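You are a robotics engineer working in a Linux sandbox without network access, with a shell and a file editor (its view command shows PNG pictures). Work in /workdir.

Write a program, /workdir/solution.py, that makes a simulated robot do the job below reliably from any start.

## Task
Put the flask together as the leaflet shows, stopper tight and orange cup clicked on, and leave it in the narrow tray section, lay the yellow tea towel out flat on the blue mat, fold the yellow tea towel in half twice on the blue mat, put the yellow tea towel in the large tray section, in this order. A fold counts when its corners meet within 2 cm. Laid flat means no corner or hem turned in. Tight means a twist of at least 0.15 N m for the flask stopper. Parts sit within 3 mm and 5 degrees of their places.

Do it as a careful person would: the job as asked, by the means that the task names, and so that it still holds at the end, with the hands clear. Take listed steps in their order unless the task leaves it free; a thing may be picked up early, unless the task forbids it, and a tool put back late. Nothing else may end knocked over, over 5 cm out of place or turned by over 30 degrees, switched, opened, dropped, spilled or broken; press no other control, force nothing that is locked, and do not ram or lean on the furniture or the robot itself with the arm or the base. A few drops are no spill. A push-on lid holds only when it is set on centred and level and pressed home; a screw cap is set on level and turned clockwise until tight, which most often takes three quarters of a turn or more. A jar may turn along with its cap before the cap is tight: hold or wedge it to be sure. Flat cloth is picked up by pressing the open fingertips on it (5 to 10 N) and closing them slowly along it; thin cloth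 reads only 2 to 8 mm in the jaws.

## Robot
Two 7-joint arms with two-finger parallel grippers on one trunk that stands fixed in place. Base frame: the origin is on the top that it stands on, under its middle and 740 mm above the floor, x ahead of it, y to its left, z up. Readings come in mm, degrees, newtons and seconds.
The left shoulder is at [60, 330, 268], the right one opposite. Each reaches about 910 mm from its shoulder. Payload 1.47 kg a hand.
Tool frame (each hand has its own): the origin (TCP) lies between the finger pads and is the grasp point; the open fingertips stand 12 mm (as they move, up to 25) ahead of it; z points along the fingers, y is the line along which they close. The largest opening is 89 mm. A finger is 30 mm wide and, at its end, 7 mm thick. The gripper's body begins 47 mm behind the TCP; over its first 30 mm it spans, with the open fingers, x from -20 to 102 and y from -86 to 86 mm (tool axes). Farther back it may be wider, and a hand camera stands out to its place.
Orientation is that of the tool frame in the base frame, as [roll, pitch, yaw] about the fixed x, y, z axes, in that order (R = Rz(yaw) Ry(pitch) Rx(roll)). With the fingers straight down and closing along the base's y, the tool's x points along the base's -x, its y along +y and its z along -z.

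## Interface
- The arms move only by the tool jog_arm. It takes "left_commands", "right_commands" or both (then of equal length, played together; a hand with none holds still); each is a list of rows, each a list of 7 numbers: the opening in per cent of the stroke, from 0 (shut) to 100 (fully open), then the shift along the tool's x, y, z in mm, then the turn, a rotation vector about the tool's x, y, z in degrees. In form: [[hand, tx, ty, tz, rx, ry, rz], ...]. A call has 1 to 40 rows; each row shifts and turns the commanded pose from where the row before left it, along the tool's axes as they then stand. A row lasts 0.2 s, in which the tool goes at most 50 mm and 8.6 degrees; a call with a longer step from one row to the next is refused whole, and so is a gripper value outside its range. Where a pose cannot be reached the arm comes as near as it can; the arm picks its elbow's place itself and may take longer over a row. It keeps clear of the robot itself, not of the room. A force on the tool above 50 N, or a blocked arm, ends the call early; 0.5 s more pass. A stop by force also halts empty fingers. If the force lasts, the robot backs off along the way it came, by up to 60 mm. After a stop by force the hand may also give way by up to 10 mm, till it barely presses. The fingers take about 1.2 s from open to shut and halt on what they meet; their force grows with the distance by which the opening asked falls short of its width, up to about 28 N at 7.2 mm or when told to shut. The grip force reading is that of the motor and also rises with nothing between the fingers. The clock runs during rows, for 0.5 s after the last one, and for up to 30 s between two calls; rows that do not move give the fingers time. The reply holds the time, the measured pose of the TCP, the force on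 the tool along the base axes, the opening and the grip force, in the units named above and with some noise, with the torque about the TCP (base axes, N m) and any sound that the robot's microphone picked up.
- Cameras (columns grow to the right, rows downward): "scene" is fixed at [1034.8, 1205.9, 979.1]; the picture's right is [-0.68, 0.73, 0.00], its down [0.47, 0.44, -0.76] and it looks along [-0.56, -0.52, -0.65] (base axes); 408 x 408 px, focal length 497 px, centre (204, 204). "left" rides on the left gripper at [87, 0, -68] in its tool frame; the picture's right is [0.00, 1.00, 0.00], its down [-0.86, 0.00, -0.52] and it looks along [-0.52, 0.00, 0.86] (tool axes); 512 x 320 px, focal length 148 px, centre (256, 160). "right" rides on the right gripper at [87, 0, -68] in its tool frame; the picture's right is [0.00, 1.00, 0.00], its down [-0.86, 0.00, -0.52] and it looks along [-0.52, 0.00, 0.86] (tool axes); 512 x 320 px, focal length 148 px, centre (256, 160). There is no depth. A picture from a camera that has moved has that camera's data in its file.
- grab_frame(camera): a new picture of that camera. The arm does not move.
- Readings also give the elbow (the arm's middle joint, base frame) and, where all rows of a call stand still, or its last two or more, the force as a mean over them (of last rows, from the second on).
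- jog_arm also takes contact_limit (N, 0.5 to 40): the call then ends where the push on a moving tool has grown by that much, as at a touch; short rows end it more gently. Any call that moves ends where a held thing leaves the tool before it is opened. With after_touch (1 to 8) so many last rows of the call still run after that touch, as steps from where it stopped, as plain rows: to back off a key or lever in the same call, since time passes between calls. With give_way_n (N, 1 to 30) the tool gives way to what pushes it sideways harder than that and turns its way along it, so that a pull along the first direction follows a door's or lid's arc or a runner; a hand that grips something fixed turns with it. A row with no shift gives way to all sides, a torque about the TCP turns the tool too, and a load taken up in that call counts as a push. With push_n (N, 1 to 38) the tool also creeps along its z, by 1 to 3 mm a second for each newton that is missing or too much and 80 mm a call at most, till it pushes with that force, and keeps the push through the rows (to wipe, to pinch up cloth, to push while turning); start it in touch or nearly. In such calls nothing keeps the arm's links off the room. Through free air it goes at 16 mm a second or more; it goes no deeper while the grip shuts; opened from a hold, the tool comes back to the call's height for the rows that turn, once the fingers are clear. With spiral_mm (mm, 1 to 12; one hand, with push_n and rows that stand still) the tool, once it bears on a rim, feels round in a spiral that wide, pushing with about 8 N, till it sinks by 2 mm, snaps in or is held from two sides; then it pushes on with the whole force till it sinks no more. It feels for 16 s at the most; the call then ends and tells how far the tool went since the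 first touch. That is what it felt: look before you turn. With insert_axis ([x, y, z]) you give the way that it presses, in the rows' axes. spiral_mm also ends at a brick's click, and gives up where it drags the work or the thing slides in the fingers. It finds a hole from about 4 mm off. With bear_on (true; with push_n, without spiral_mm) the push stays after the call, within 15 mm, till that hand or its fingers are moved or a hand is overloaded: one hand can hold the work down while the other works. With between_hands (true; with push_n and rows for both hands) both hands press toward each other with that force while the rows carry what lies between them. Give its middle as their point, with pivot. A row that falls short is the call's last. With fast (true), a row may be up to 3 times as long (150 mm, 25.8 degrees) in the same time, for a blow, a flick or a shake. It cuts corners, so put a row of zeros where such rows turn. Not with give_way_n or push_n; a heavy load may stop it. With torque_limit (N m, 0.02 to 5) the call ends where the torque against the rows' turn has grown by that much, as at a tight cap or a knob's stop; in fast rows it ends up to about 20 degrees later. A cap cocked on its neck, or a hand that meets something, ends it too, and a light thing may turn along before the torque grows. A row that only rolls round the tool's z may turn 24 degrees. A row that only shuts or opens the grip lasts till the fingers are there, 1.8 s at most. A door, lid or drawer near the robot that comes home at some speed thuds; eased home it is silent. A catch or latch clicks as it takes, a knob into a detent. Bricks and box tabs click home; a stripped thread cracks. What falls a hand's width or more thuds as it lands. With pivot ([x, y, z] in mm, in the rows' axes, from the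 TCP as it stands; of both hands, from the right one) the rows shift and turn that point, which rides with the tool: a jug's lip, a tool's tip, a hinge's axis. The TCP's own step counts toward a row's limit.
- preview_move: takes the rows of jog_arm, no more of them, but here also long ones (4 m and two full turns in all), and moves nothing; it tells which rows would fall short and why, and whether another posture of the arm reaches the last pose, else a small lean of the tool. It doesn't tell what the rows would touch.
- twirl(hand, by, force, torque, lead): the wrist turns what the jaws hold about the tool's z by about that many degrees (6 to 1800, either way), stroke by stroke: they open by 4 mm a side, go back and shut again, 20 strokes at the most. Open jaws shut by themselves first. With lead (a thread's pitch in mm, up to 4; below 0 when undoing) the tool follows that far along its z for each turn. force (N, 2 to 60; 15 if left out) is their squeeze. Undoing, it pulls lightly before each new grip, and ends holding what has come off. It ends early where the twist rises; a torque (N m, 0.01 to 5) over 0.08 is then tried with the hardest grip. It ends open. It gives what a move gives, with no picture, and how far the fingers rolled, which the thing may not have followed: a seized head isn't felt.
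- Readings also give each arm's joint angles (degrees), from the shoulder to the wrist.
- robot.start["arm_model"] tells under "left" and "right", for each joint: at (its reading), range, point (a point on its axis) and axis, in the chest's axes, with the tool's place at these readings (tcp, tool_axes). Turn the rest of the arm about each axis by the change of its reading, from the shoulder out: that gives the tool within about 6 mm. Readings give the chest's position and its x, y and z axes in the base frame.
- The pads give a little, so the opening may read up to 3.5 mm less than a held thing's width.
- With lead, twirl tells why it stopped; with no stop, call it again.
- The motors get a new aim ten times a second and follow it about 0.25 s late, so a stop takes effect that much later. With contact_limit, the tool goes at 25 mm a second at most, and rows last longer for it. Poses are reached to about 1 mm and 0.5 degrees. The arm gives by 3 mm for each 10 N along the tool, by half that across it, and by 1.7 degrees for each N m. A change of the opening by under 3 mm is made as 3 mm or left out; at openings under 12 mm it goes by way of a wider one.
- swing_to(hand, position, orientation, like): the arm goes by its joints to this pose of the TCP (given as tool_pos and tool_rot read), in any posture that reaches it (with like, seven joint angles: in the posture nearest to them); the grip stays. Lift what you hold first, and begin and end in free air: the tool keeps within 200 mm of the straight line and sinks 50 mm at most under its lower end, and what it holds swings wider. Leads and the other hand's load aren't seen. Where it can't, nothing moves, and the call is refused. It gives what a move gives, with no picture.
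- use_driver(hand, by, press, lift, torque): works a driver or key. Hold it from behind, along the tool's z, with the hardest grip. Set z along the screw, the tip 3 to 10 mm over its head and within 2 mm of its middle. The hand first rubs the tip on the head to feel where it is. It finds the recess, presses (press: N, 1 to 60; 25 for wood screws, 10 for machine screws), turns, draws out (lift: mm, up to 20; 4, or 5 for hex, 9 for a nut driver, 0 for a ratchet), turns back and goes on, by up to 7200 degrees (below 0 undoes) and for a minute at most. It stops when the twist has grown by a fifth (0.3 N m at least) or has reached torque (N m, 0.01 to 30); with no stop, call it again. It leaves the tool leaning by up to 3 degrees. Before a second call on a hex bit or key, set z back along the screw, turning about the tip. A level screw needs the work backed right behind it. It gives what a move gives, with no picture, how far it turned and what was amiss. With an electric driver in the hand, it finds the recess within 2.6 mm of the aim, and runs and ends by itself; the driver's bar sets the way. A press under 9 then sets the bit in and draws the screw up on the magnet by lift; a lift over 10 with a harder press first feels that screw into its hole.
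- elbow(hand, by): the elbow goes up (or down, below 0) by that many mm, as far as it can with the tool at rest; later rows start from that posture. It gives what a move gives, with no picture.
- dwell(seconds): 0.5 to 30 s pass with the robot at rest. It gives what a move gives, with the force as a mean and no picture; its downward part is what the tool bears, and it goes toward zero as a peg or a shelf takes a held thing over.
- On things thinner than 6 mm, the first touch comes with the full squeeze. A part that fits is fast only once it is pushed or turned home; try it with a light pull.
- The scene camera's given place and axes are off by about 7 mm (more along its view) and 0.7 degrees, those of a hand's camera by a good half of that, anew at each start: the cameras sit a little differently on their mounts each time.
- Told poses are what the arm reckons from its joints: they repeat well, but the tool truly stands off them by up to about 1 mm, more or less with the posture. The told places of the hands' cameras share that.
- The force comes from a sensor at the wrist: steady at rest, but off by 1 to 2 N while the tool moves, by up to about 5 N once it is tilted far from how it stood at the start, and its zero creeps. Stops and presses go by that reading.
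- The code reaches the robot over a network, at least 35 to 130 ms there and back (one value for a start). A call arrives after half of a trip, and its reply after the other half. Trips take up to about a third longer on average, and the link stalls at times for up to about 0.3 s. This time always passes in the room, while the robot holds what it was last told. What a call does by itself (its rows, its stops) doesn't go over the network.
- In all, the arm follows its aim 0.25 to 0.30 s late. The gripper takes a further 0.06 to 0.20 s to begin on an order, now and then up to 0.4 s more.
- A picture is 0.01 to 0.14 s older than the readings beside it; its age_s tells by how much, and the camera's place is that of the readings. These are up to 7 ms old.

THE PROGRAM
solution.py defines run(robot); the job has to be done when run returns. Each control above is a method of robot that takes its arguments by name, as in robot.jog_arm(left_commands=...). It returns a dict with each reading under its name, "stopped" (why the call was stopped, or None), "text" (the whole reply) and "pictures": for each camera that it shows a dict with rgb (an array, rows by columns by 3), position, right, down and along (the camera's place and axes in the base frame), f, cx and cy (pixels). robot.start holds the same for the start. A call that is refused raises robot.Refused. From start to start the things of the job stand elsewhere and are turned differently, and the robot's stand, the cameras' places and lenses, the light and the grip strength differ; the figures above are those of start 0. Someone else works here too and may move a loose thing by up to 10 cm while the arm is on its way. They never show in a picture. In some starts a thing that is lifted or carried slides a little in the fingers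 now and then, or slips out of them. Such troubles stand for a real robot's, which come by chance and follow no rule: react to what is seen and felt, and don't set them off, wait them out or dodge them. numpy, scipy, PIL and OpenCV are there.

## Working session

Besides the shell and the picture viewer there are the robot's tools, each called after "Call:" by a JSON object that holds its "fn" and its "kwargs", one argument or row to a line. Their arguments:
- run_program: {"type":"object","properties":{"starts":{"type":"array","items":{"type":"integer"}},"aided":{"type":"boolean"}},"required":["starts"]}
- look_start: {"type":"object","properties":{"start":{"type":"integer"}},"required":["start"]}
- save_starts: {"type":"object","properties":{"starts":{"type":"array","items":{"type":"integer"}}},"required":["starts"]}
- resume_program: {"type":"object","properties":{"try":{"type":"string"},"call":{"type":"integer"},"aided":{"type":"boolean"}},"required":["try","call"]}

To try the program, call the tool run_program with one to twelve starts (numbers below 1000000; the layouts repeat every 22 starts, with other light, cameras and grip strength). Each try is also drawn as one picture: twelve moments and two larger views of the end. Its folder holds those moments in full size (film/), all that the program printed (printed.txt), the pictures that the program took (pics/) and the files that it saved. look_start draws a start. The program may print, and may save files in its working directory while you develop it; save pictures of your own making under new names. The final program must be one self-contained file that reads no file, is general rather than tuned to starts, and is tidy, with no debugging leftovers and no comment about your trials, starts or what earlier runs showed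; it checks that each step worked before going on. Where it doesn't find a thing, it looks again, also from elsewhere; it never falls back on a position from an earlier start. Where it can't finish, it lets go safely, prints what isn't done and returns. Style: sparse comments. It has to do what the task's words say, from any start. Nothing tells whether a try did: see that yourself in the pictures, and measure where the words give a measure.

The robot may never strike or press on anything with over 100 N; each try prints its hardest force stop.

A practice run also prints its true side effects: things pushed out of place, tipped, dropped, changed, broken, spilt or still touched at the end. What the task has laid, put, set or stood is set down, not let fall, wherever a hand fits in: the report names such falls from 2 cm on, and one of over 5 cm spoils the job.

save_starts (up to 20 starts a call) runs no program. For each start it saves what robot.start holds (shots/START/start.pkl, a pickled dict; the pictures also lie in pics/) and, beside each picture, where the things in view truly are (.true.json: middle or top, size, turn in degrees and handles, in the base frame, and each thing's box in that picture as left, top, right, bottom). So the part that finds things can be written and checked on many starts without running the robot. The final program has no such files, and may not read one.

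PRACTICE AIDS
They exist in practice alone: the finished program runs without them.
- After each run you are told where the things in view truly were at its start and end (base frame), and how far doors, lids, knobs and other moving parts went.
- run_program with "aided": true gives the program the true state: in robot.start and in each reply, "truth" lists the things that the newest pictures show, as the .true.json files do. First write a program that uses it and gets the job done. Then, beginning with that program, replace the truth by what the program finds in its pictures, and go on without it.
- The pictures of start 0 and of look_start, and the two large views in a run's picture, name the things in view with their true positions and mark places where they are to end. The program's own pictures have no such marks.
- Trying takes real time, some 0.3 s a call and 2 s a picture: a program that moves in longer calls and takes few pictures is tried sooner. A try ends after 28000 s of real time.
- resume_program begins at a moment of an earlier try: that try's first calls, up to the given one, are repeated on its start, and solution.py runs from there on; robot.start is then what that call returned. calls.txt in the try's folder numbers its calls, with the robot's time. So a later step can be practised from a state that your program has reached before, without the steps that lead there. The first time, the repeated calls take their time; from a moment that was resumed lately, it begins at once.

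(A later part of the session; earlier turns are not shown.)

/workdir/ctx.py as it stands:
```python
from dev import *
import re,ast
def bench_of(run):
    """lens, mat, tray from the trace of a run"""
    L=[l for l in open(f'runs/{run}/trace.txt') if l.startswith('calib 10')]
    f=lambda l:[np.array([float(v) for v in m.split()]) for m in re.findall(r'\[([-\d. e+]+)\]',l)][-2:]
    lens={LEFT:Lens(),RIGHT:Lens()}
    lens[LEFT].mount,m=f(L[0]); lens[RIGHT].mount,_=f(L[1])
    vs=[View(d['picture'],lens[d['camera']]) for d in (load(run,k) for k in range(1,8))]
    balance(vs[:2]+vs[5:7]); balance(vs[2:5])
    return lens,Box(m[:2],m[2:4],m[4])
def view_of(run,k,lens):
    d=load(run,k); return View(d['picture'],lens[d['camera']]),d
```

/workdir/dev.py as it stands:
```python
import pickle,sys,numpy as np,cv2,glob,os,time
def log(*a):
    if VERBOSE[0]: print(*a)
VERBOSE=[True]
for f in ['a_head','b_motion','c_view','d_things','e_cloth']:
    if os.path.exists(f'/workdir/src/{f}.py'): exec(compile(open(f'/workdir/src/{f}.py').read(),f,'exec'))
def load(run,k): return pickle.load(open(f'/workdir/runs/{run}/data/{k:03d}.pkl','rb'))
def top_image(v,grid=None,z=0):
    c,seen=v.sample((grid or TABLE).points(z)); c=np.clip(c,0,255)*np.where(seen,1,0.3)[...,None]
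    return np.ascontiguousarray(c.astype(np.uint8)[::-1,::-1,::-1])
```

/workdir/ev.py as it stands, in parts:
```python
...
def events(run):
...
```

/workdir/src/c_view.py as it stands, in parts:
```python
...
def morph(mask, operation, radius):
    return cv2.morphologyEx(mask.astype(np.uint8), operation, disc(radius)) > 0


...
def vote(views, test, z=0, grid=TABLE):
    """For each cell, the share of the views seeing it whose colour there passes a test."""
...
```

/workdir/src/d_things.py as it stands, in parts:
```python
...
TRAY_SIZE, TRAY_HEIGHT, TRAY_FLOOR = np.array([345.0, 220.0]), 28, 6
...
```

```bash
cd /workdir
cat > ev2.py <<'E'
"""one line per fold2 / carry trial"""
import ev,sys,glob,re,numpy as np
def mm(c): return round(max(np.linalg.norm(a[:2]-b[:2]) for a in c for b in c))
rows=[]
for path in sorted(sum([glob.glob(f'runs/{a}*') for a in sys.argv[1:]],[])):
    cur=None
    for e in ev.events(path):
        if e[0]=='T': last=e
        if e[0]=='STAGE': cur=None; stage=e[1].split()[1]
        if e[0]=='VARIANT':
            c=last[2]; d=sorted(np.linalg.norm(c[i,:2]-c[j,:2]) for i in range(4) for j in range(i))
            cur=dict(v=e[1][8:],run=path[-2:],inp=round(d[1]) if 'fold' in e[1] else mm(c),T=[],w=None,tray=stage=='stow'); rows.append(cur)
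        elif cur is not None:
            if e[0]=='pinch': cur['w']=re.findall(r'\]\), ([\d.]+)',e[1])[0]
            if e[0]=='T' and cur['w']: cur['T'].append(e)
for r in sorted(rows,key=lambda r:r['v']):
    print(r['v'],r['run'],'T' if r['tray'] else ' ','in',r['inp'],'w',r['w'],'P%s'%(r['T'][-1][1] if r['T'] else ''),[mm(t[2]) for t in r['T'][('fold' in r['v']):]],(r['T'][-1][2]-r['T'][-1][2][np.argmin(r['T'][-1][2][:,2])])[:,:2].tolist().__str__().replace(', ',',') if r['T'] else '')
E
python3 ev2.py 056
```

```text
Traceback (most recent call last):
  File "/workdir/ev2.py", line 7, in <module>
    for e in ev.events(path):
             ~~~~~~~~~^^^^^^
  File "/workdir/ev.py", line 9, in events
    m=re.match(r'TOWEL (\[\[.*\]\]) ([\d.]+) ([\d.]+)',l); ev.append(('T',pic,np.array(ast.literal_eval(m[1])),float(m[2]),float(m[3])))
                                                                                                        ~^^^
TypeError: 'NoneType' object is not subscriptable
```

```bash
cd /workdir && sed -i 's/(\[\\d.\]+) (\[\\d.\]+)/([-\\d.]+) ([-\\d.]+)/' ev.py && python3 ev2.py 056
```

```text
fold 0 59   in 16 w 4.9 P46 [51, 14, 14] [[0,0],[1,-5],[-4,3],[-4,-11]]
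fold 0 61   in 12 w 6.3 P61 [59, 26, 21] [[-3,1],[0,0],[-2,-20],[3,-8]]
fold 0 62   in 5 w 6.4 P51 [52, 15, 15] [[-9,-12],[0,0],[3,-4],[2,-2]]
fold 0 63   in 19 w 4.9 P80 [51, 14, 14] [[-7,-1],[-11,-9],[0,0],[3,-6]]
fold 0 65   in 2 w 6.7 P46 [47, 9, 9] [[-4,1],[-5,-5],[0,0],[3,-1]]
fold 0 67   in 11 w 4.7 P61 [57, 7, 6] [[-6,1],[-2,2],[-1,5],[0,0]]
fold 0 68   in 7 w 6.1 P40 [58, 19, 19] [[0,-11],[4,-19],[0,0],[3,-5]]
fold 1 59   in 13 w 8.4 P71 [61, 21, 15] [[0,-3],[4,-10],[5,5],[0,0]]
fold 1 60   in 8 w 3.2 P50 [43, 13, 11] [[0,0],[2,-5],[1,-2],[-2,-11]]
fold 1 62   in 8 w 3.1 P84 [49, 35, 35] [[0,0],[-10,-25],[9,-18],[21,-28]]
fold 1 63   in 3 w 8.8 P40 [52, 21, 21] [[-1,2],[-12,-16],[0,0],[3,-7]]
fold 1 65   in 13 w 3.6 P73 [44, 23, 23] [[-8,8],[-21,-9],[0,0],[1,-3]]
fold 1 66   in 4 w 3.6 P40 [46, 28, 27] [[5,5],[-2,-21],[0,0],[2,-4]]
fold 1 67   in 14 w 4.7 P82 [84, 53, 16] [[7,-11],[7,-13],[12,-11],[0,0]]
fold 2 60   in 12 w 2.9 P81 [47, 32, 30] [[-11,4],[-22,-20],[0,0],[4,-14]]
fold 2 61   in 4 w 2.4 P44 [210, 211, 211] [[-34,208],[0,0],[-37,207],[-33,199]]
fold 2 62   in 15 w 3.9 P103 [34, 21, 21] [[-5,2],[-10,5],[0,0],[-14,-16]]
fold 2 63   in 5 w 3.2 P60 [31, 20, 16] [[0,0],[2,-1],[-6,12],[-10,-3]]
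fold 2 64   in 9 w 3.5 P59 [32, 27, 27] [[2,22],[4,4],[0,0],[3,-5]]
fold 2 66   in 3 w 3.6 P64 [54, 17, 14] [[0,0],[2,-2],[-5,10],[-8,-2]]
fold 2 67   in 6 w 5.2 P41 [29, 30, 30] [[8,-7],[0,0],[-11,-4],[-7,19]]
stow 0 59   in 15 w 6.4 P75 [44, 42, 12, 14] [[-1,-2],[2,-4],[0,0],[-1,-14]]
stow 0 60   in 11 w 7.2 P54 [11, 10, 15, 17] [[0,0],[6,1],[6,16],[15,6]]
stow 0 61   in 21 w 10.8 P65 [103, 158, 174, 175] [[0,0],[-107,-132],[9,-4],[10,-2]]
stow 0 62   in 15 w 10.1 P55 [14, 16, 20, 19] [[-1,-2],[0,0],[0,-15],[3,-19]]
stow 0 62   in 21 w 6.7 P107 [33, 32, 14, 16] [[5,15],[-1,13],[3,1],[0,0]]
stow 0 63   in 14 w 4.9 P84 [26, 27, 16, 16] [[-2,13],[-1,5],[0,0],[-4,16]]
stow 0 66   in 18 w 7.6 P72 [19, 17, 29, 21] [[0,0],[-3,4],[-8,19],[-1,4]]
stow 0 67   in 16 w 0.0 P [] 
stow 0 68   in 18 w 5.1 P48 [50, 49, 21, 18] [[0,0],[4,-1],[0,-17],[-2,1]]
stow 1 59   in 14 w 6.4 P79 [28, 28, 90, 102] [[7,-102],[1,-91],[16,-34],[0,0]]
stow 1 60   in 17 w 8.1 P58 [24, 24, 23, 28] [[0,0],[3,-1],[-10,18],[18,19]]
stow 1 62   in 19 w 7.3 P59 [5, 4, 7, 17] [[0,0],[-7,-15],[0,-14],[6,-16]]
stow 1 62   in 16 w 10.1 P111 [15, 17, 20, 21] [[7,20],[-4,12],[1,0],[0,0]]
stow 1 63   in 21 w 9.2 P44 [41, 40, 37, 27] [[0,0],[-10,-25],[-4,-15],[-1,-14]]
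stow 1 63   in 16 w 10.8 P88 [13, 17, 15, 28] [[6,17],[5,18],[0,0],[-6,27]]
stow 1 65   in 9 w 10.5 P50 [13, 12, 8, 30] [[0,0],[13,-4],[20,-22],[15,-24]]
stow 1 66 T in 21 w 7.6 P79 [6, 9, 58, 64] [[0,0],[-17,-3],[-12,-1],[-64,-5]]
stow 1 68 T in 18 w 6.5 P55 [17, 10, 31, 32] [[30,9],[28,16],[0,0],[8,11]]
stow 2 59   in 14 w 7.5 P50 [44, 43, 45, 32] [[0,0],[4,-2],[-4,-10],[9,-31]]
stow 2 62 T in 17 w 4.5 P66 [154, 211, 218, 224] [[0,0],[-17,11],[-11,-2],[-172,144]]
stow 2 62 T in 21 w 6.4 P118 [52, 137, 160, 160] [[10,-12],[0,0],[-5,-7],[-139,45]]
stow 2 63   in 16 w 8.5 P64 [34, 34, 35, 34] [[0,0],[31,-13],[32,3],[15,-26]]
stow 2 65   in 23 w 8.4 P77 [43, 43, 30, 29] [[-3,12],[-16,-14],[0,0],[2,1]]
stow 2 66   in 14 w 7.2 P68 [17, 18, 18, 18] [[0,0],[3,-1],[-6,13],[1,-4]]
stow 2 67   in 6 w 6.5 P65 [30, 30, 28, 30] [[23,12],[27,13],[15,14],[0,0]]
stow 2 68   in 19 w 12.3 P44 [41, 37, 20, 18] [[6,-6],[13,-13],[0,0],[1,0]]
```

```bash
cd /workdir && for s in 61 68; do n=$(grep -n 'TOWEL.* -7[0-9][0-9]\]' runs/056_start$s/trace.txt | head -1 | cut -d: -f1); head -$n runs/056_start$s/trace.txt | tail -32 | sed -E 's/ M\[[^]]*\]//g; s/ q\[[^]]*\]//g; s/ g[0-9]+//g; s/ F\[[^]]*\]//g' | cut -c1-170; echo; done
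```

```text
  [664|1452.5|3586] swing_to  R p[360.0,184.4,300.1] r[180,0,0] w29.7 
  PIC 75 right call 665
   TOWEL [[324, 250, 12], [532, 339, -40], [221, 402, 2], [189, 609, 19]] 0.47 40.0 d [226, 184, 317, 384, 437, 209]
box [300. 419.] [478. 230.] -39 0.517 [146, 4, 57, 13]
length 431.79681712148476 c3@23 c1@11
  [666|1455.8|3596] swing_to  R p[329.9,-119.5,300.8] r[-180,0,50] w29.7 
  [667|1457.5|3600] jog_arm  L p[212.0,614.8,48.3] r[-180,0,115] w39.9 
  [668|1459.1|3602] jog_arm  L p[211.8,614.7,145.2] r[-180,0,115] w39.9 
  [669|1462.0|3605] swing_to  L p[509.1,339.2,130.3] r[180,0,-24] w39.9 
  [670|1463.0|3606] jog_arm  L p[508.7,339.5,100.5] r[180,0,-24] w39.9 
  [671|1464.7|3608] jog_arm  L p[508.1,339.8,50.7] r[180,0,-24] w44.1 
  [672|1466.4|3611] jog_arm {'contact_limit': 4} L p[508.8,339.8,29.2] r[180,0,-24] w44.1 
  [673|1468.0|3616] jog_arm {'push_n': 7} L p[509.0,339.0,24.3] r[180,0,-24] w44.7 
  [674|1470.8|3624] jog_arm {'push_n': 7} L p[510.5,339.3,26.3] r[-180,0,-24] w12.3 
  [675|1472.2|3629] jog_arm  L p[509.0,339.8,47.8] r[-180,0,-24] w12.3 
pinch [('left', array([509., 340.,  23.]), 12.3, 'c1@23')]
  [676|1473.3|3632] jog_arm  L p[508.2,340.1,127.3] r[-180,0,-24] w12.3 
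  [677|1476.9|3644] swing_to  L p[406.3,340.1,580.4] r[180,0,115] w11.1 
  [678|1478.3|3651] jog_arm {'fast': True} L p[375.4,326.1,580.9] r[-180,0,115] w0.0 ['stopped in row 4 (left hand): the held thing left the tool; the commanded pose is n
note shake [0.0]
  [679|1482.4|3658] jog_arm  L p[469.2,60.4,568.7] r[180,16,115] w0.0 
  [680|1488.2|3664] jog_arm  L p[212.1,614.9,49.0] r[-180,0,115] w0.0 
  [681|1489.4|3665] jog_arm {'contact_limit': 6} L p[212.4,615.2,59.6] r[-180,0,115] w0.0 
  [682|1491.0|3666] jog_arm  L p[212.4,615.2,59.5] r[-180,0,115] w39.9 
  [683|1492.5|3668] jog_arm  L p[212.3,614.4,156.6] r[180,0,115] w39.9 
  [684|1494.8|3670] swing_to  L p[344.7,334.3,330.7] r[-180,0,0] w39.9 
  PIC 76 left call 685
  [686|1496.2|3671] swing_to  L p[345.1,334.8,410.7] r[-180,0,0] w39.9 
  PIC 77 left call 687
  [688|1497.5|3674] swing_to  L p[344.7,334.7,489.8] r[-180,0,0] w39.9 
  PIC 78 left call 689
   TOWEL [[471, 494, -731], [383, 379, -715], [472, 335, -735], [720, 337, -712]] 0.4 -696.0 d [145, 159, 99, 294, 340, 248]

  [451|938.0|2149] jog_arm {'fast': True} L p[407.2,251.9,579.7] r[-180,0,115] w4.0 
note shake [4.0]
  [452|941.5|2162] jog_arm  L p[468.3,61.0,569.1] r[-180,16,115] w4.0 
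  [453|947.4|2188] jog_arm  L p[211.3,614.2,48.4] r[180,0,115] w4.0 
  [454|949.8|2198] swing_to  R p[359.7,184.9,300.5] r[-180,0,0] w29.6 
  PIC 61 right call 455
   TOWEL [[206, 626, 13], [259, 546, 9], [418, 231, 2], [400, 269, 3]] 0.44 55.0 d [96, 448, 353, 406, 311, 42]
box [285. 455.] [177. 497.] 12 0.517 [8, -13, 1, 101]
length 435.1987612574809 c0@13 c2@2
  [456|952.2|2207] swing_to  R p[330.1,-120.5,299.9] r[180,0,50] w29.6 
  [457|953.7|2212] jog_arm  L p[211.5,614.2,48.5] r[180,0,115] w40.1 
  [458|955.2|2214] jog_arm  L p[211.5,614.1,145.9] r[180,0,115] w40.1 
  [459|957.4|2216] swing_to  L p[352.1,429.7,129.9] r[-180,0,29] w40.1 
  [460|958.4|2217] jog_arm  L p[351.9,430.2,101.0] r[-180,0,29] w40.1 
  [461|960.1|2218] jog_arm  L p[351.2,430.6,51.2] r[-180,0,29] w44.1 
  [462|961.8|2223] jog_arm {'contact_limit': 4} L p[352.0,430.5,29.6] r[-180,0,29] w44.1 
  [463|964.0|2230] jog_arm {'push_n': 7} L p[352.6,430.7,26.6] r[-180,0,30] w43.5 
  [464|967.5|2243] jog_arm {'push_n': 7} L p[352.9,429.9,27.8] r[180,0,29] w1.5 
  [465|969.0|2248] jog_arm  L p[352.0,430.6,49.7] r[180,0,29] w1.1 
pinch [('left', array([352., 431.,  25.]), 1.1, 'c1@148')]
  [466|970.0|2252] jog_arm  L p[351.7,430.3,130.5] r[180,0,29] w1.1 
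  [467|972.2|2262] swing_to  L p[441.7,438.0,437.0] r[179,-1,82] w0.0 ['stopped (left hand): the held thing left the tool; the commanded pose is now the measured one']
  [468|975.9|2268] jog_arm {'fast': True} L p[441.6,439.2,431.0] r[179,0,82] w0.0 
note shake [0.0]
  [469|981.1|2272] jog_arm  L p[468.0,60.5,568.8] r[180,16,115] w0.0 
  [470|987.8|2278] jog_arm  L p[213.2,614.6,49.0] r[180,0,115] w0.0 
  [471|989.7|2280] jog_arm {'contact_limit': 6} L p[214.5,614.7,59.5] r[180,0,115] w0.0 
  [472|991.2|2281] jog_arm  L p[214.5,614.6,59.5] r[180,0,115] w40.1 
  [473|992.7|2282] jog_arm  L p[215.4,614.7,156.3] r[180,0,115] w40.1 
  [474|994.8|2283] swing_to  L p[345.6,334.3,330.3] r[-180,0,0] w40.1 
  PIC 62 left call 475
   TOWEL [[805, 494, -739], [595, 479, -716], [408, 379, -734], [648, 286, -739]] 0.47 -697.0 d [211, 413, 212, 261, 200, 257]
```

```bash
cd /workdir && grep -B5 -A1 'passed its limit' runs/056_start67/trace.txt | sed -E 's/ M\[[^]]*\]//g; s/ g[0-9]+//g' | cut -c1-230; for r in runs/056*; do grep -H 'slipped\|grasp failed' $r/trace.txt; done; for s in 57 59 60 62 63 64 65 66 67; do python3 ev.py spread 056_start$s | sed -E 's/\(P[0-9]+\)//g; s/=0\./=./g; s/\[[-0-9]{2}\]//g'; done; python3 - <<'E' 2>&1 | grep -v calib
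from ctx import *
run='056_start58'; lens,mat=bench_of(run)
vs=[view_of(run,k,lens)[0] for k in (1,2,6,7)]
brown = np.minimum(vote(vs, is_brown, 0), vote(vs, is_brown, TRAY_HEIGHT))
m=morph(morph(brown > 0.7, cv2.MORPH_CLOSE, 3), cv2.MORPH_OPEN, 25)
g=lambda a:cv2.cvtColor((a[::-1,::-1]*255).astype(np.uint8),cv2.COLOR_GRAY2BGR)[:,:240]
cv2.imwrite('viz/m.png',np.hstack([top_image(v)[:,:240] for v in vs]+[g(brown),g(m)]))
E
```

```text
  [737|1543.8|3535] swing_to  L p[388.9,497.1,109.9] r[174,0,0] F[0.6,-0.2,0.0] w44.5 q[-29,-6,0,144,7,45,-35] 
  [738|1544.8|3536] jog_arm  L p[389.4,496.4,83.2] r[174,0,0] F[0.8,0.0,0.4] w44.5 q[-29,-2,0,146,8,40,-36] 
  [739|1546.3|3537] jog_arm  L p[388.5,496.1,52.9] r[174,0,0] F[0.7,-0.2,0.3] w82.4 q[-28,2,0,147,9,34,-37] 
  [740|1548.4|3540] jog_arm {'contact_limit': 4} L p[389.3,496.4,22.4] r[174,0,0] F[0.6,-0.2,0.4] w82.4 q[-28,8,0,147,11,28,-38] 
  [741|1550.0|3545] jog_arm {'push_n': 8} L p[389.8,498.6,17.7] r[175,0,0] F[-2.3,2.2,7.4] w84.0 q[-28,9,0,147,11,27,-38] 
  [742|1551.5|3551] jog_arm {'push_n': 8} L p[392.4,501.7,28.8] r[176,-1,1] F[1.4,-5.1,5.8] w27.3 q[-27,7,-1,148,8,26,-35] ['stopped in row 5 (left hand): the force on the tool passed its limit at 61 N (the readings are from after
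  [743|1553.2|3558] jog_arm  L p[390.6,504.5,48.3] r[176,-1,2] F[0.6,-0.2,0.1] w0.0 q[-27,3,-2,148,8,30,-34] 
runs/056_start62/trace.txt:slipped flask body [115.4 645.4 167.9]
runs/056_start62/trace.txt:slipped white cup [429.2 479.7 103. ]
runs/056_start64/trace.txt:slipped white cup [434.3 251.9 201.2]
runs/056_start64/trace.txt:grasp failed white cup
runs/056_start64/trace.txt:slipped flask [435.3 202.7 195.7]
runs/056_start64/trace.txt:slipped flask [479.6 299.9 194.9]
57  || LOST 463 M L1=.89 L-1=.99 L1=.81 437 468 M L1=.80 460 M LOST L1=.46 348 489 M L1=.87 L-1=.95 g-2,16,11,5 i i L1=.86 502 M L1=.89 L-1=.98 L1=.88 L-1=.96 L1=.91 L-1=.97 g0,4,22,9 i g0,4,26,3 L1=.91 426 
59  || 442 LOST 481 M LOST L1=.92 L-1=.98 L1=.90 L-1=.97 g2,-3,4,23 i g3,-3,4,9 FLAT  || 429 427 438 391 445 442 475 M L1=.93 L-1=.95 g-1,6,8,2 FLAT 
60  || 440 448 459 375 415 422 490 M L1=.87 L-1=.98 g-1,3,6,14 i g-2,3,5,6 FLAT  || 227 405 410 397 404 403 420 408 458 M L1=.91 L-1=.96 g3,-1,1,8 FLAT 
62  || 485 M L1=.93 L-1=1.00 g0,0,4,7 FLAT  || 233 414 481 M L1=.83 L-1=.95 g3,-5,6,7 FLAT  || 417 400 445 439 480 478 M L1=.93 L-1=.98 g-2,6,5,5 FLAT 
63  || 466 M L1=.95 L-1=.97 g2,5,5,5 FLAT  || 418 417 466 M L1=.97 L-1=.97 g9,5,5,4 FLAT  || 247 316 460 M L1=.85 L-1=.94 g1,0,3,8 FLAT 
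64  || 460 M L1=.83 L-1=.99 g0,2,6,9 FLAT  || 298 289 346 387 489 M L1=.62 492 M L1=.63 489 M L1=.57 501 M L1=.56 497 M L1=.92 L-1=.97 
65  || 463 M L1=.89 L-1=.99 g-2,0,2,2 FLAT  || 258 395 395 437 417 477 M L1=.90 L-1=.97 L1=.91 L-1=.93 L1=.88 L-1=.97 g1,0,3,5 FLAT  || 432 440 420 404 
66  || 461 M L1=.88 L-1=.98 g3,-3,3,4 FLAT  || 426 421 485 M L1=.82 L-1=.99 g17,-4,4,6 i g18,-4,4,6 L1=.93 L-1=.97 g4,-5,5,4 FLAT  || LOST 371 455 M L1=.84 L-1=.91 L1=.90 425 
67  || 450 474 M L1=.96 L-1=.97 g-1,4,3,4 FLAT  || 433 458 445 415 481 M L1=.88 L-1=.93 L1=.97 L-1=.96 g0,4,4,3 FLAT  || 485 M L1=.85 L-1=.96 g-3,4,14,3 i g-1,4,10,4 FLAT 
```

View /workdir/viz/m.png

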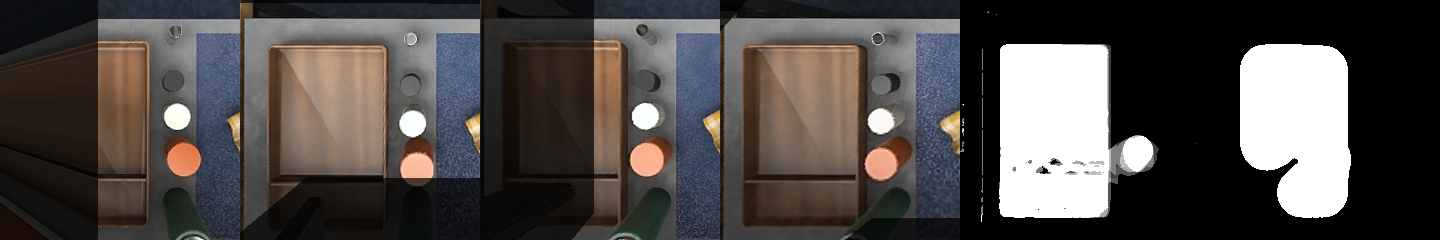

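```bash
cd /workdir && ls && wc -l src/* && cat mk.sh
```

```text
crops.py
ctx.py
dev.py
ev.py
ev2.py
g.sh
last.sh
mk.sh
mock.py
mont.py
old
pics
runs
shots
show.py
solution.py
sp.sh
src
st.py
start0
t_cal.py
t_cam.py
t_clear.py
t_col.py
t_gap.py
t_k.py
t_k2.py
t_k3.py
t_k4.py
t_leaf.py
t_m.py
t_mask.py
t_ov.py
t_parts.py
t_pat.py
t_ring.py
t_set.py
t_sh.py
t_str.py
t_top.py
t_tray.py
t_tray2.py
t_ver.py
viz
   62 src/a_head.py
  231 src/b_motion.py
  206 src/c_view.py
  139 src/d_things.py
   95 src/e_cloth.py
   59 src/f_bench.py
  250 src/g_flask.py
  410 src/h_towel.py
   13 src/r_main.py
   30 src/x1.py
   31 src/x2.py
   47 src/x3.py
   42 src/x4.py
   87 src/z_dev.py
 1702 total
#!/bin/bash
# usage: mk.sh files...   (dev build)
cd /workdir/src; cat a_head.py b_motion.py c_view.py d_things.py e_cloth.py f_bench.py g_flask.py $(ls h_towel.py 2>/dev/null) z_dev.py "$@" > ../solution.py
rm -rf /workdir/viz/claim*; cd ..; python3 -c "import solution"; rm -f trace.txt
```

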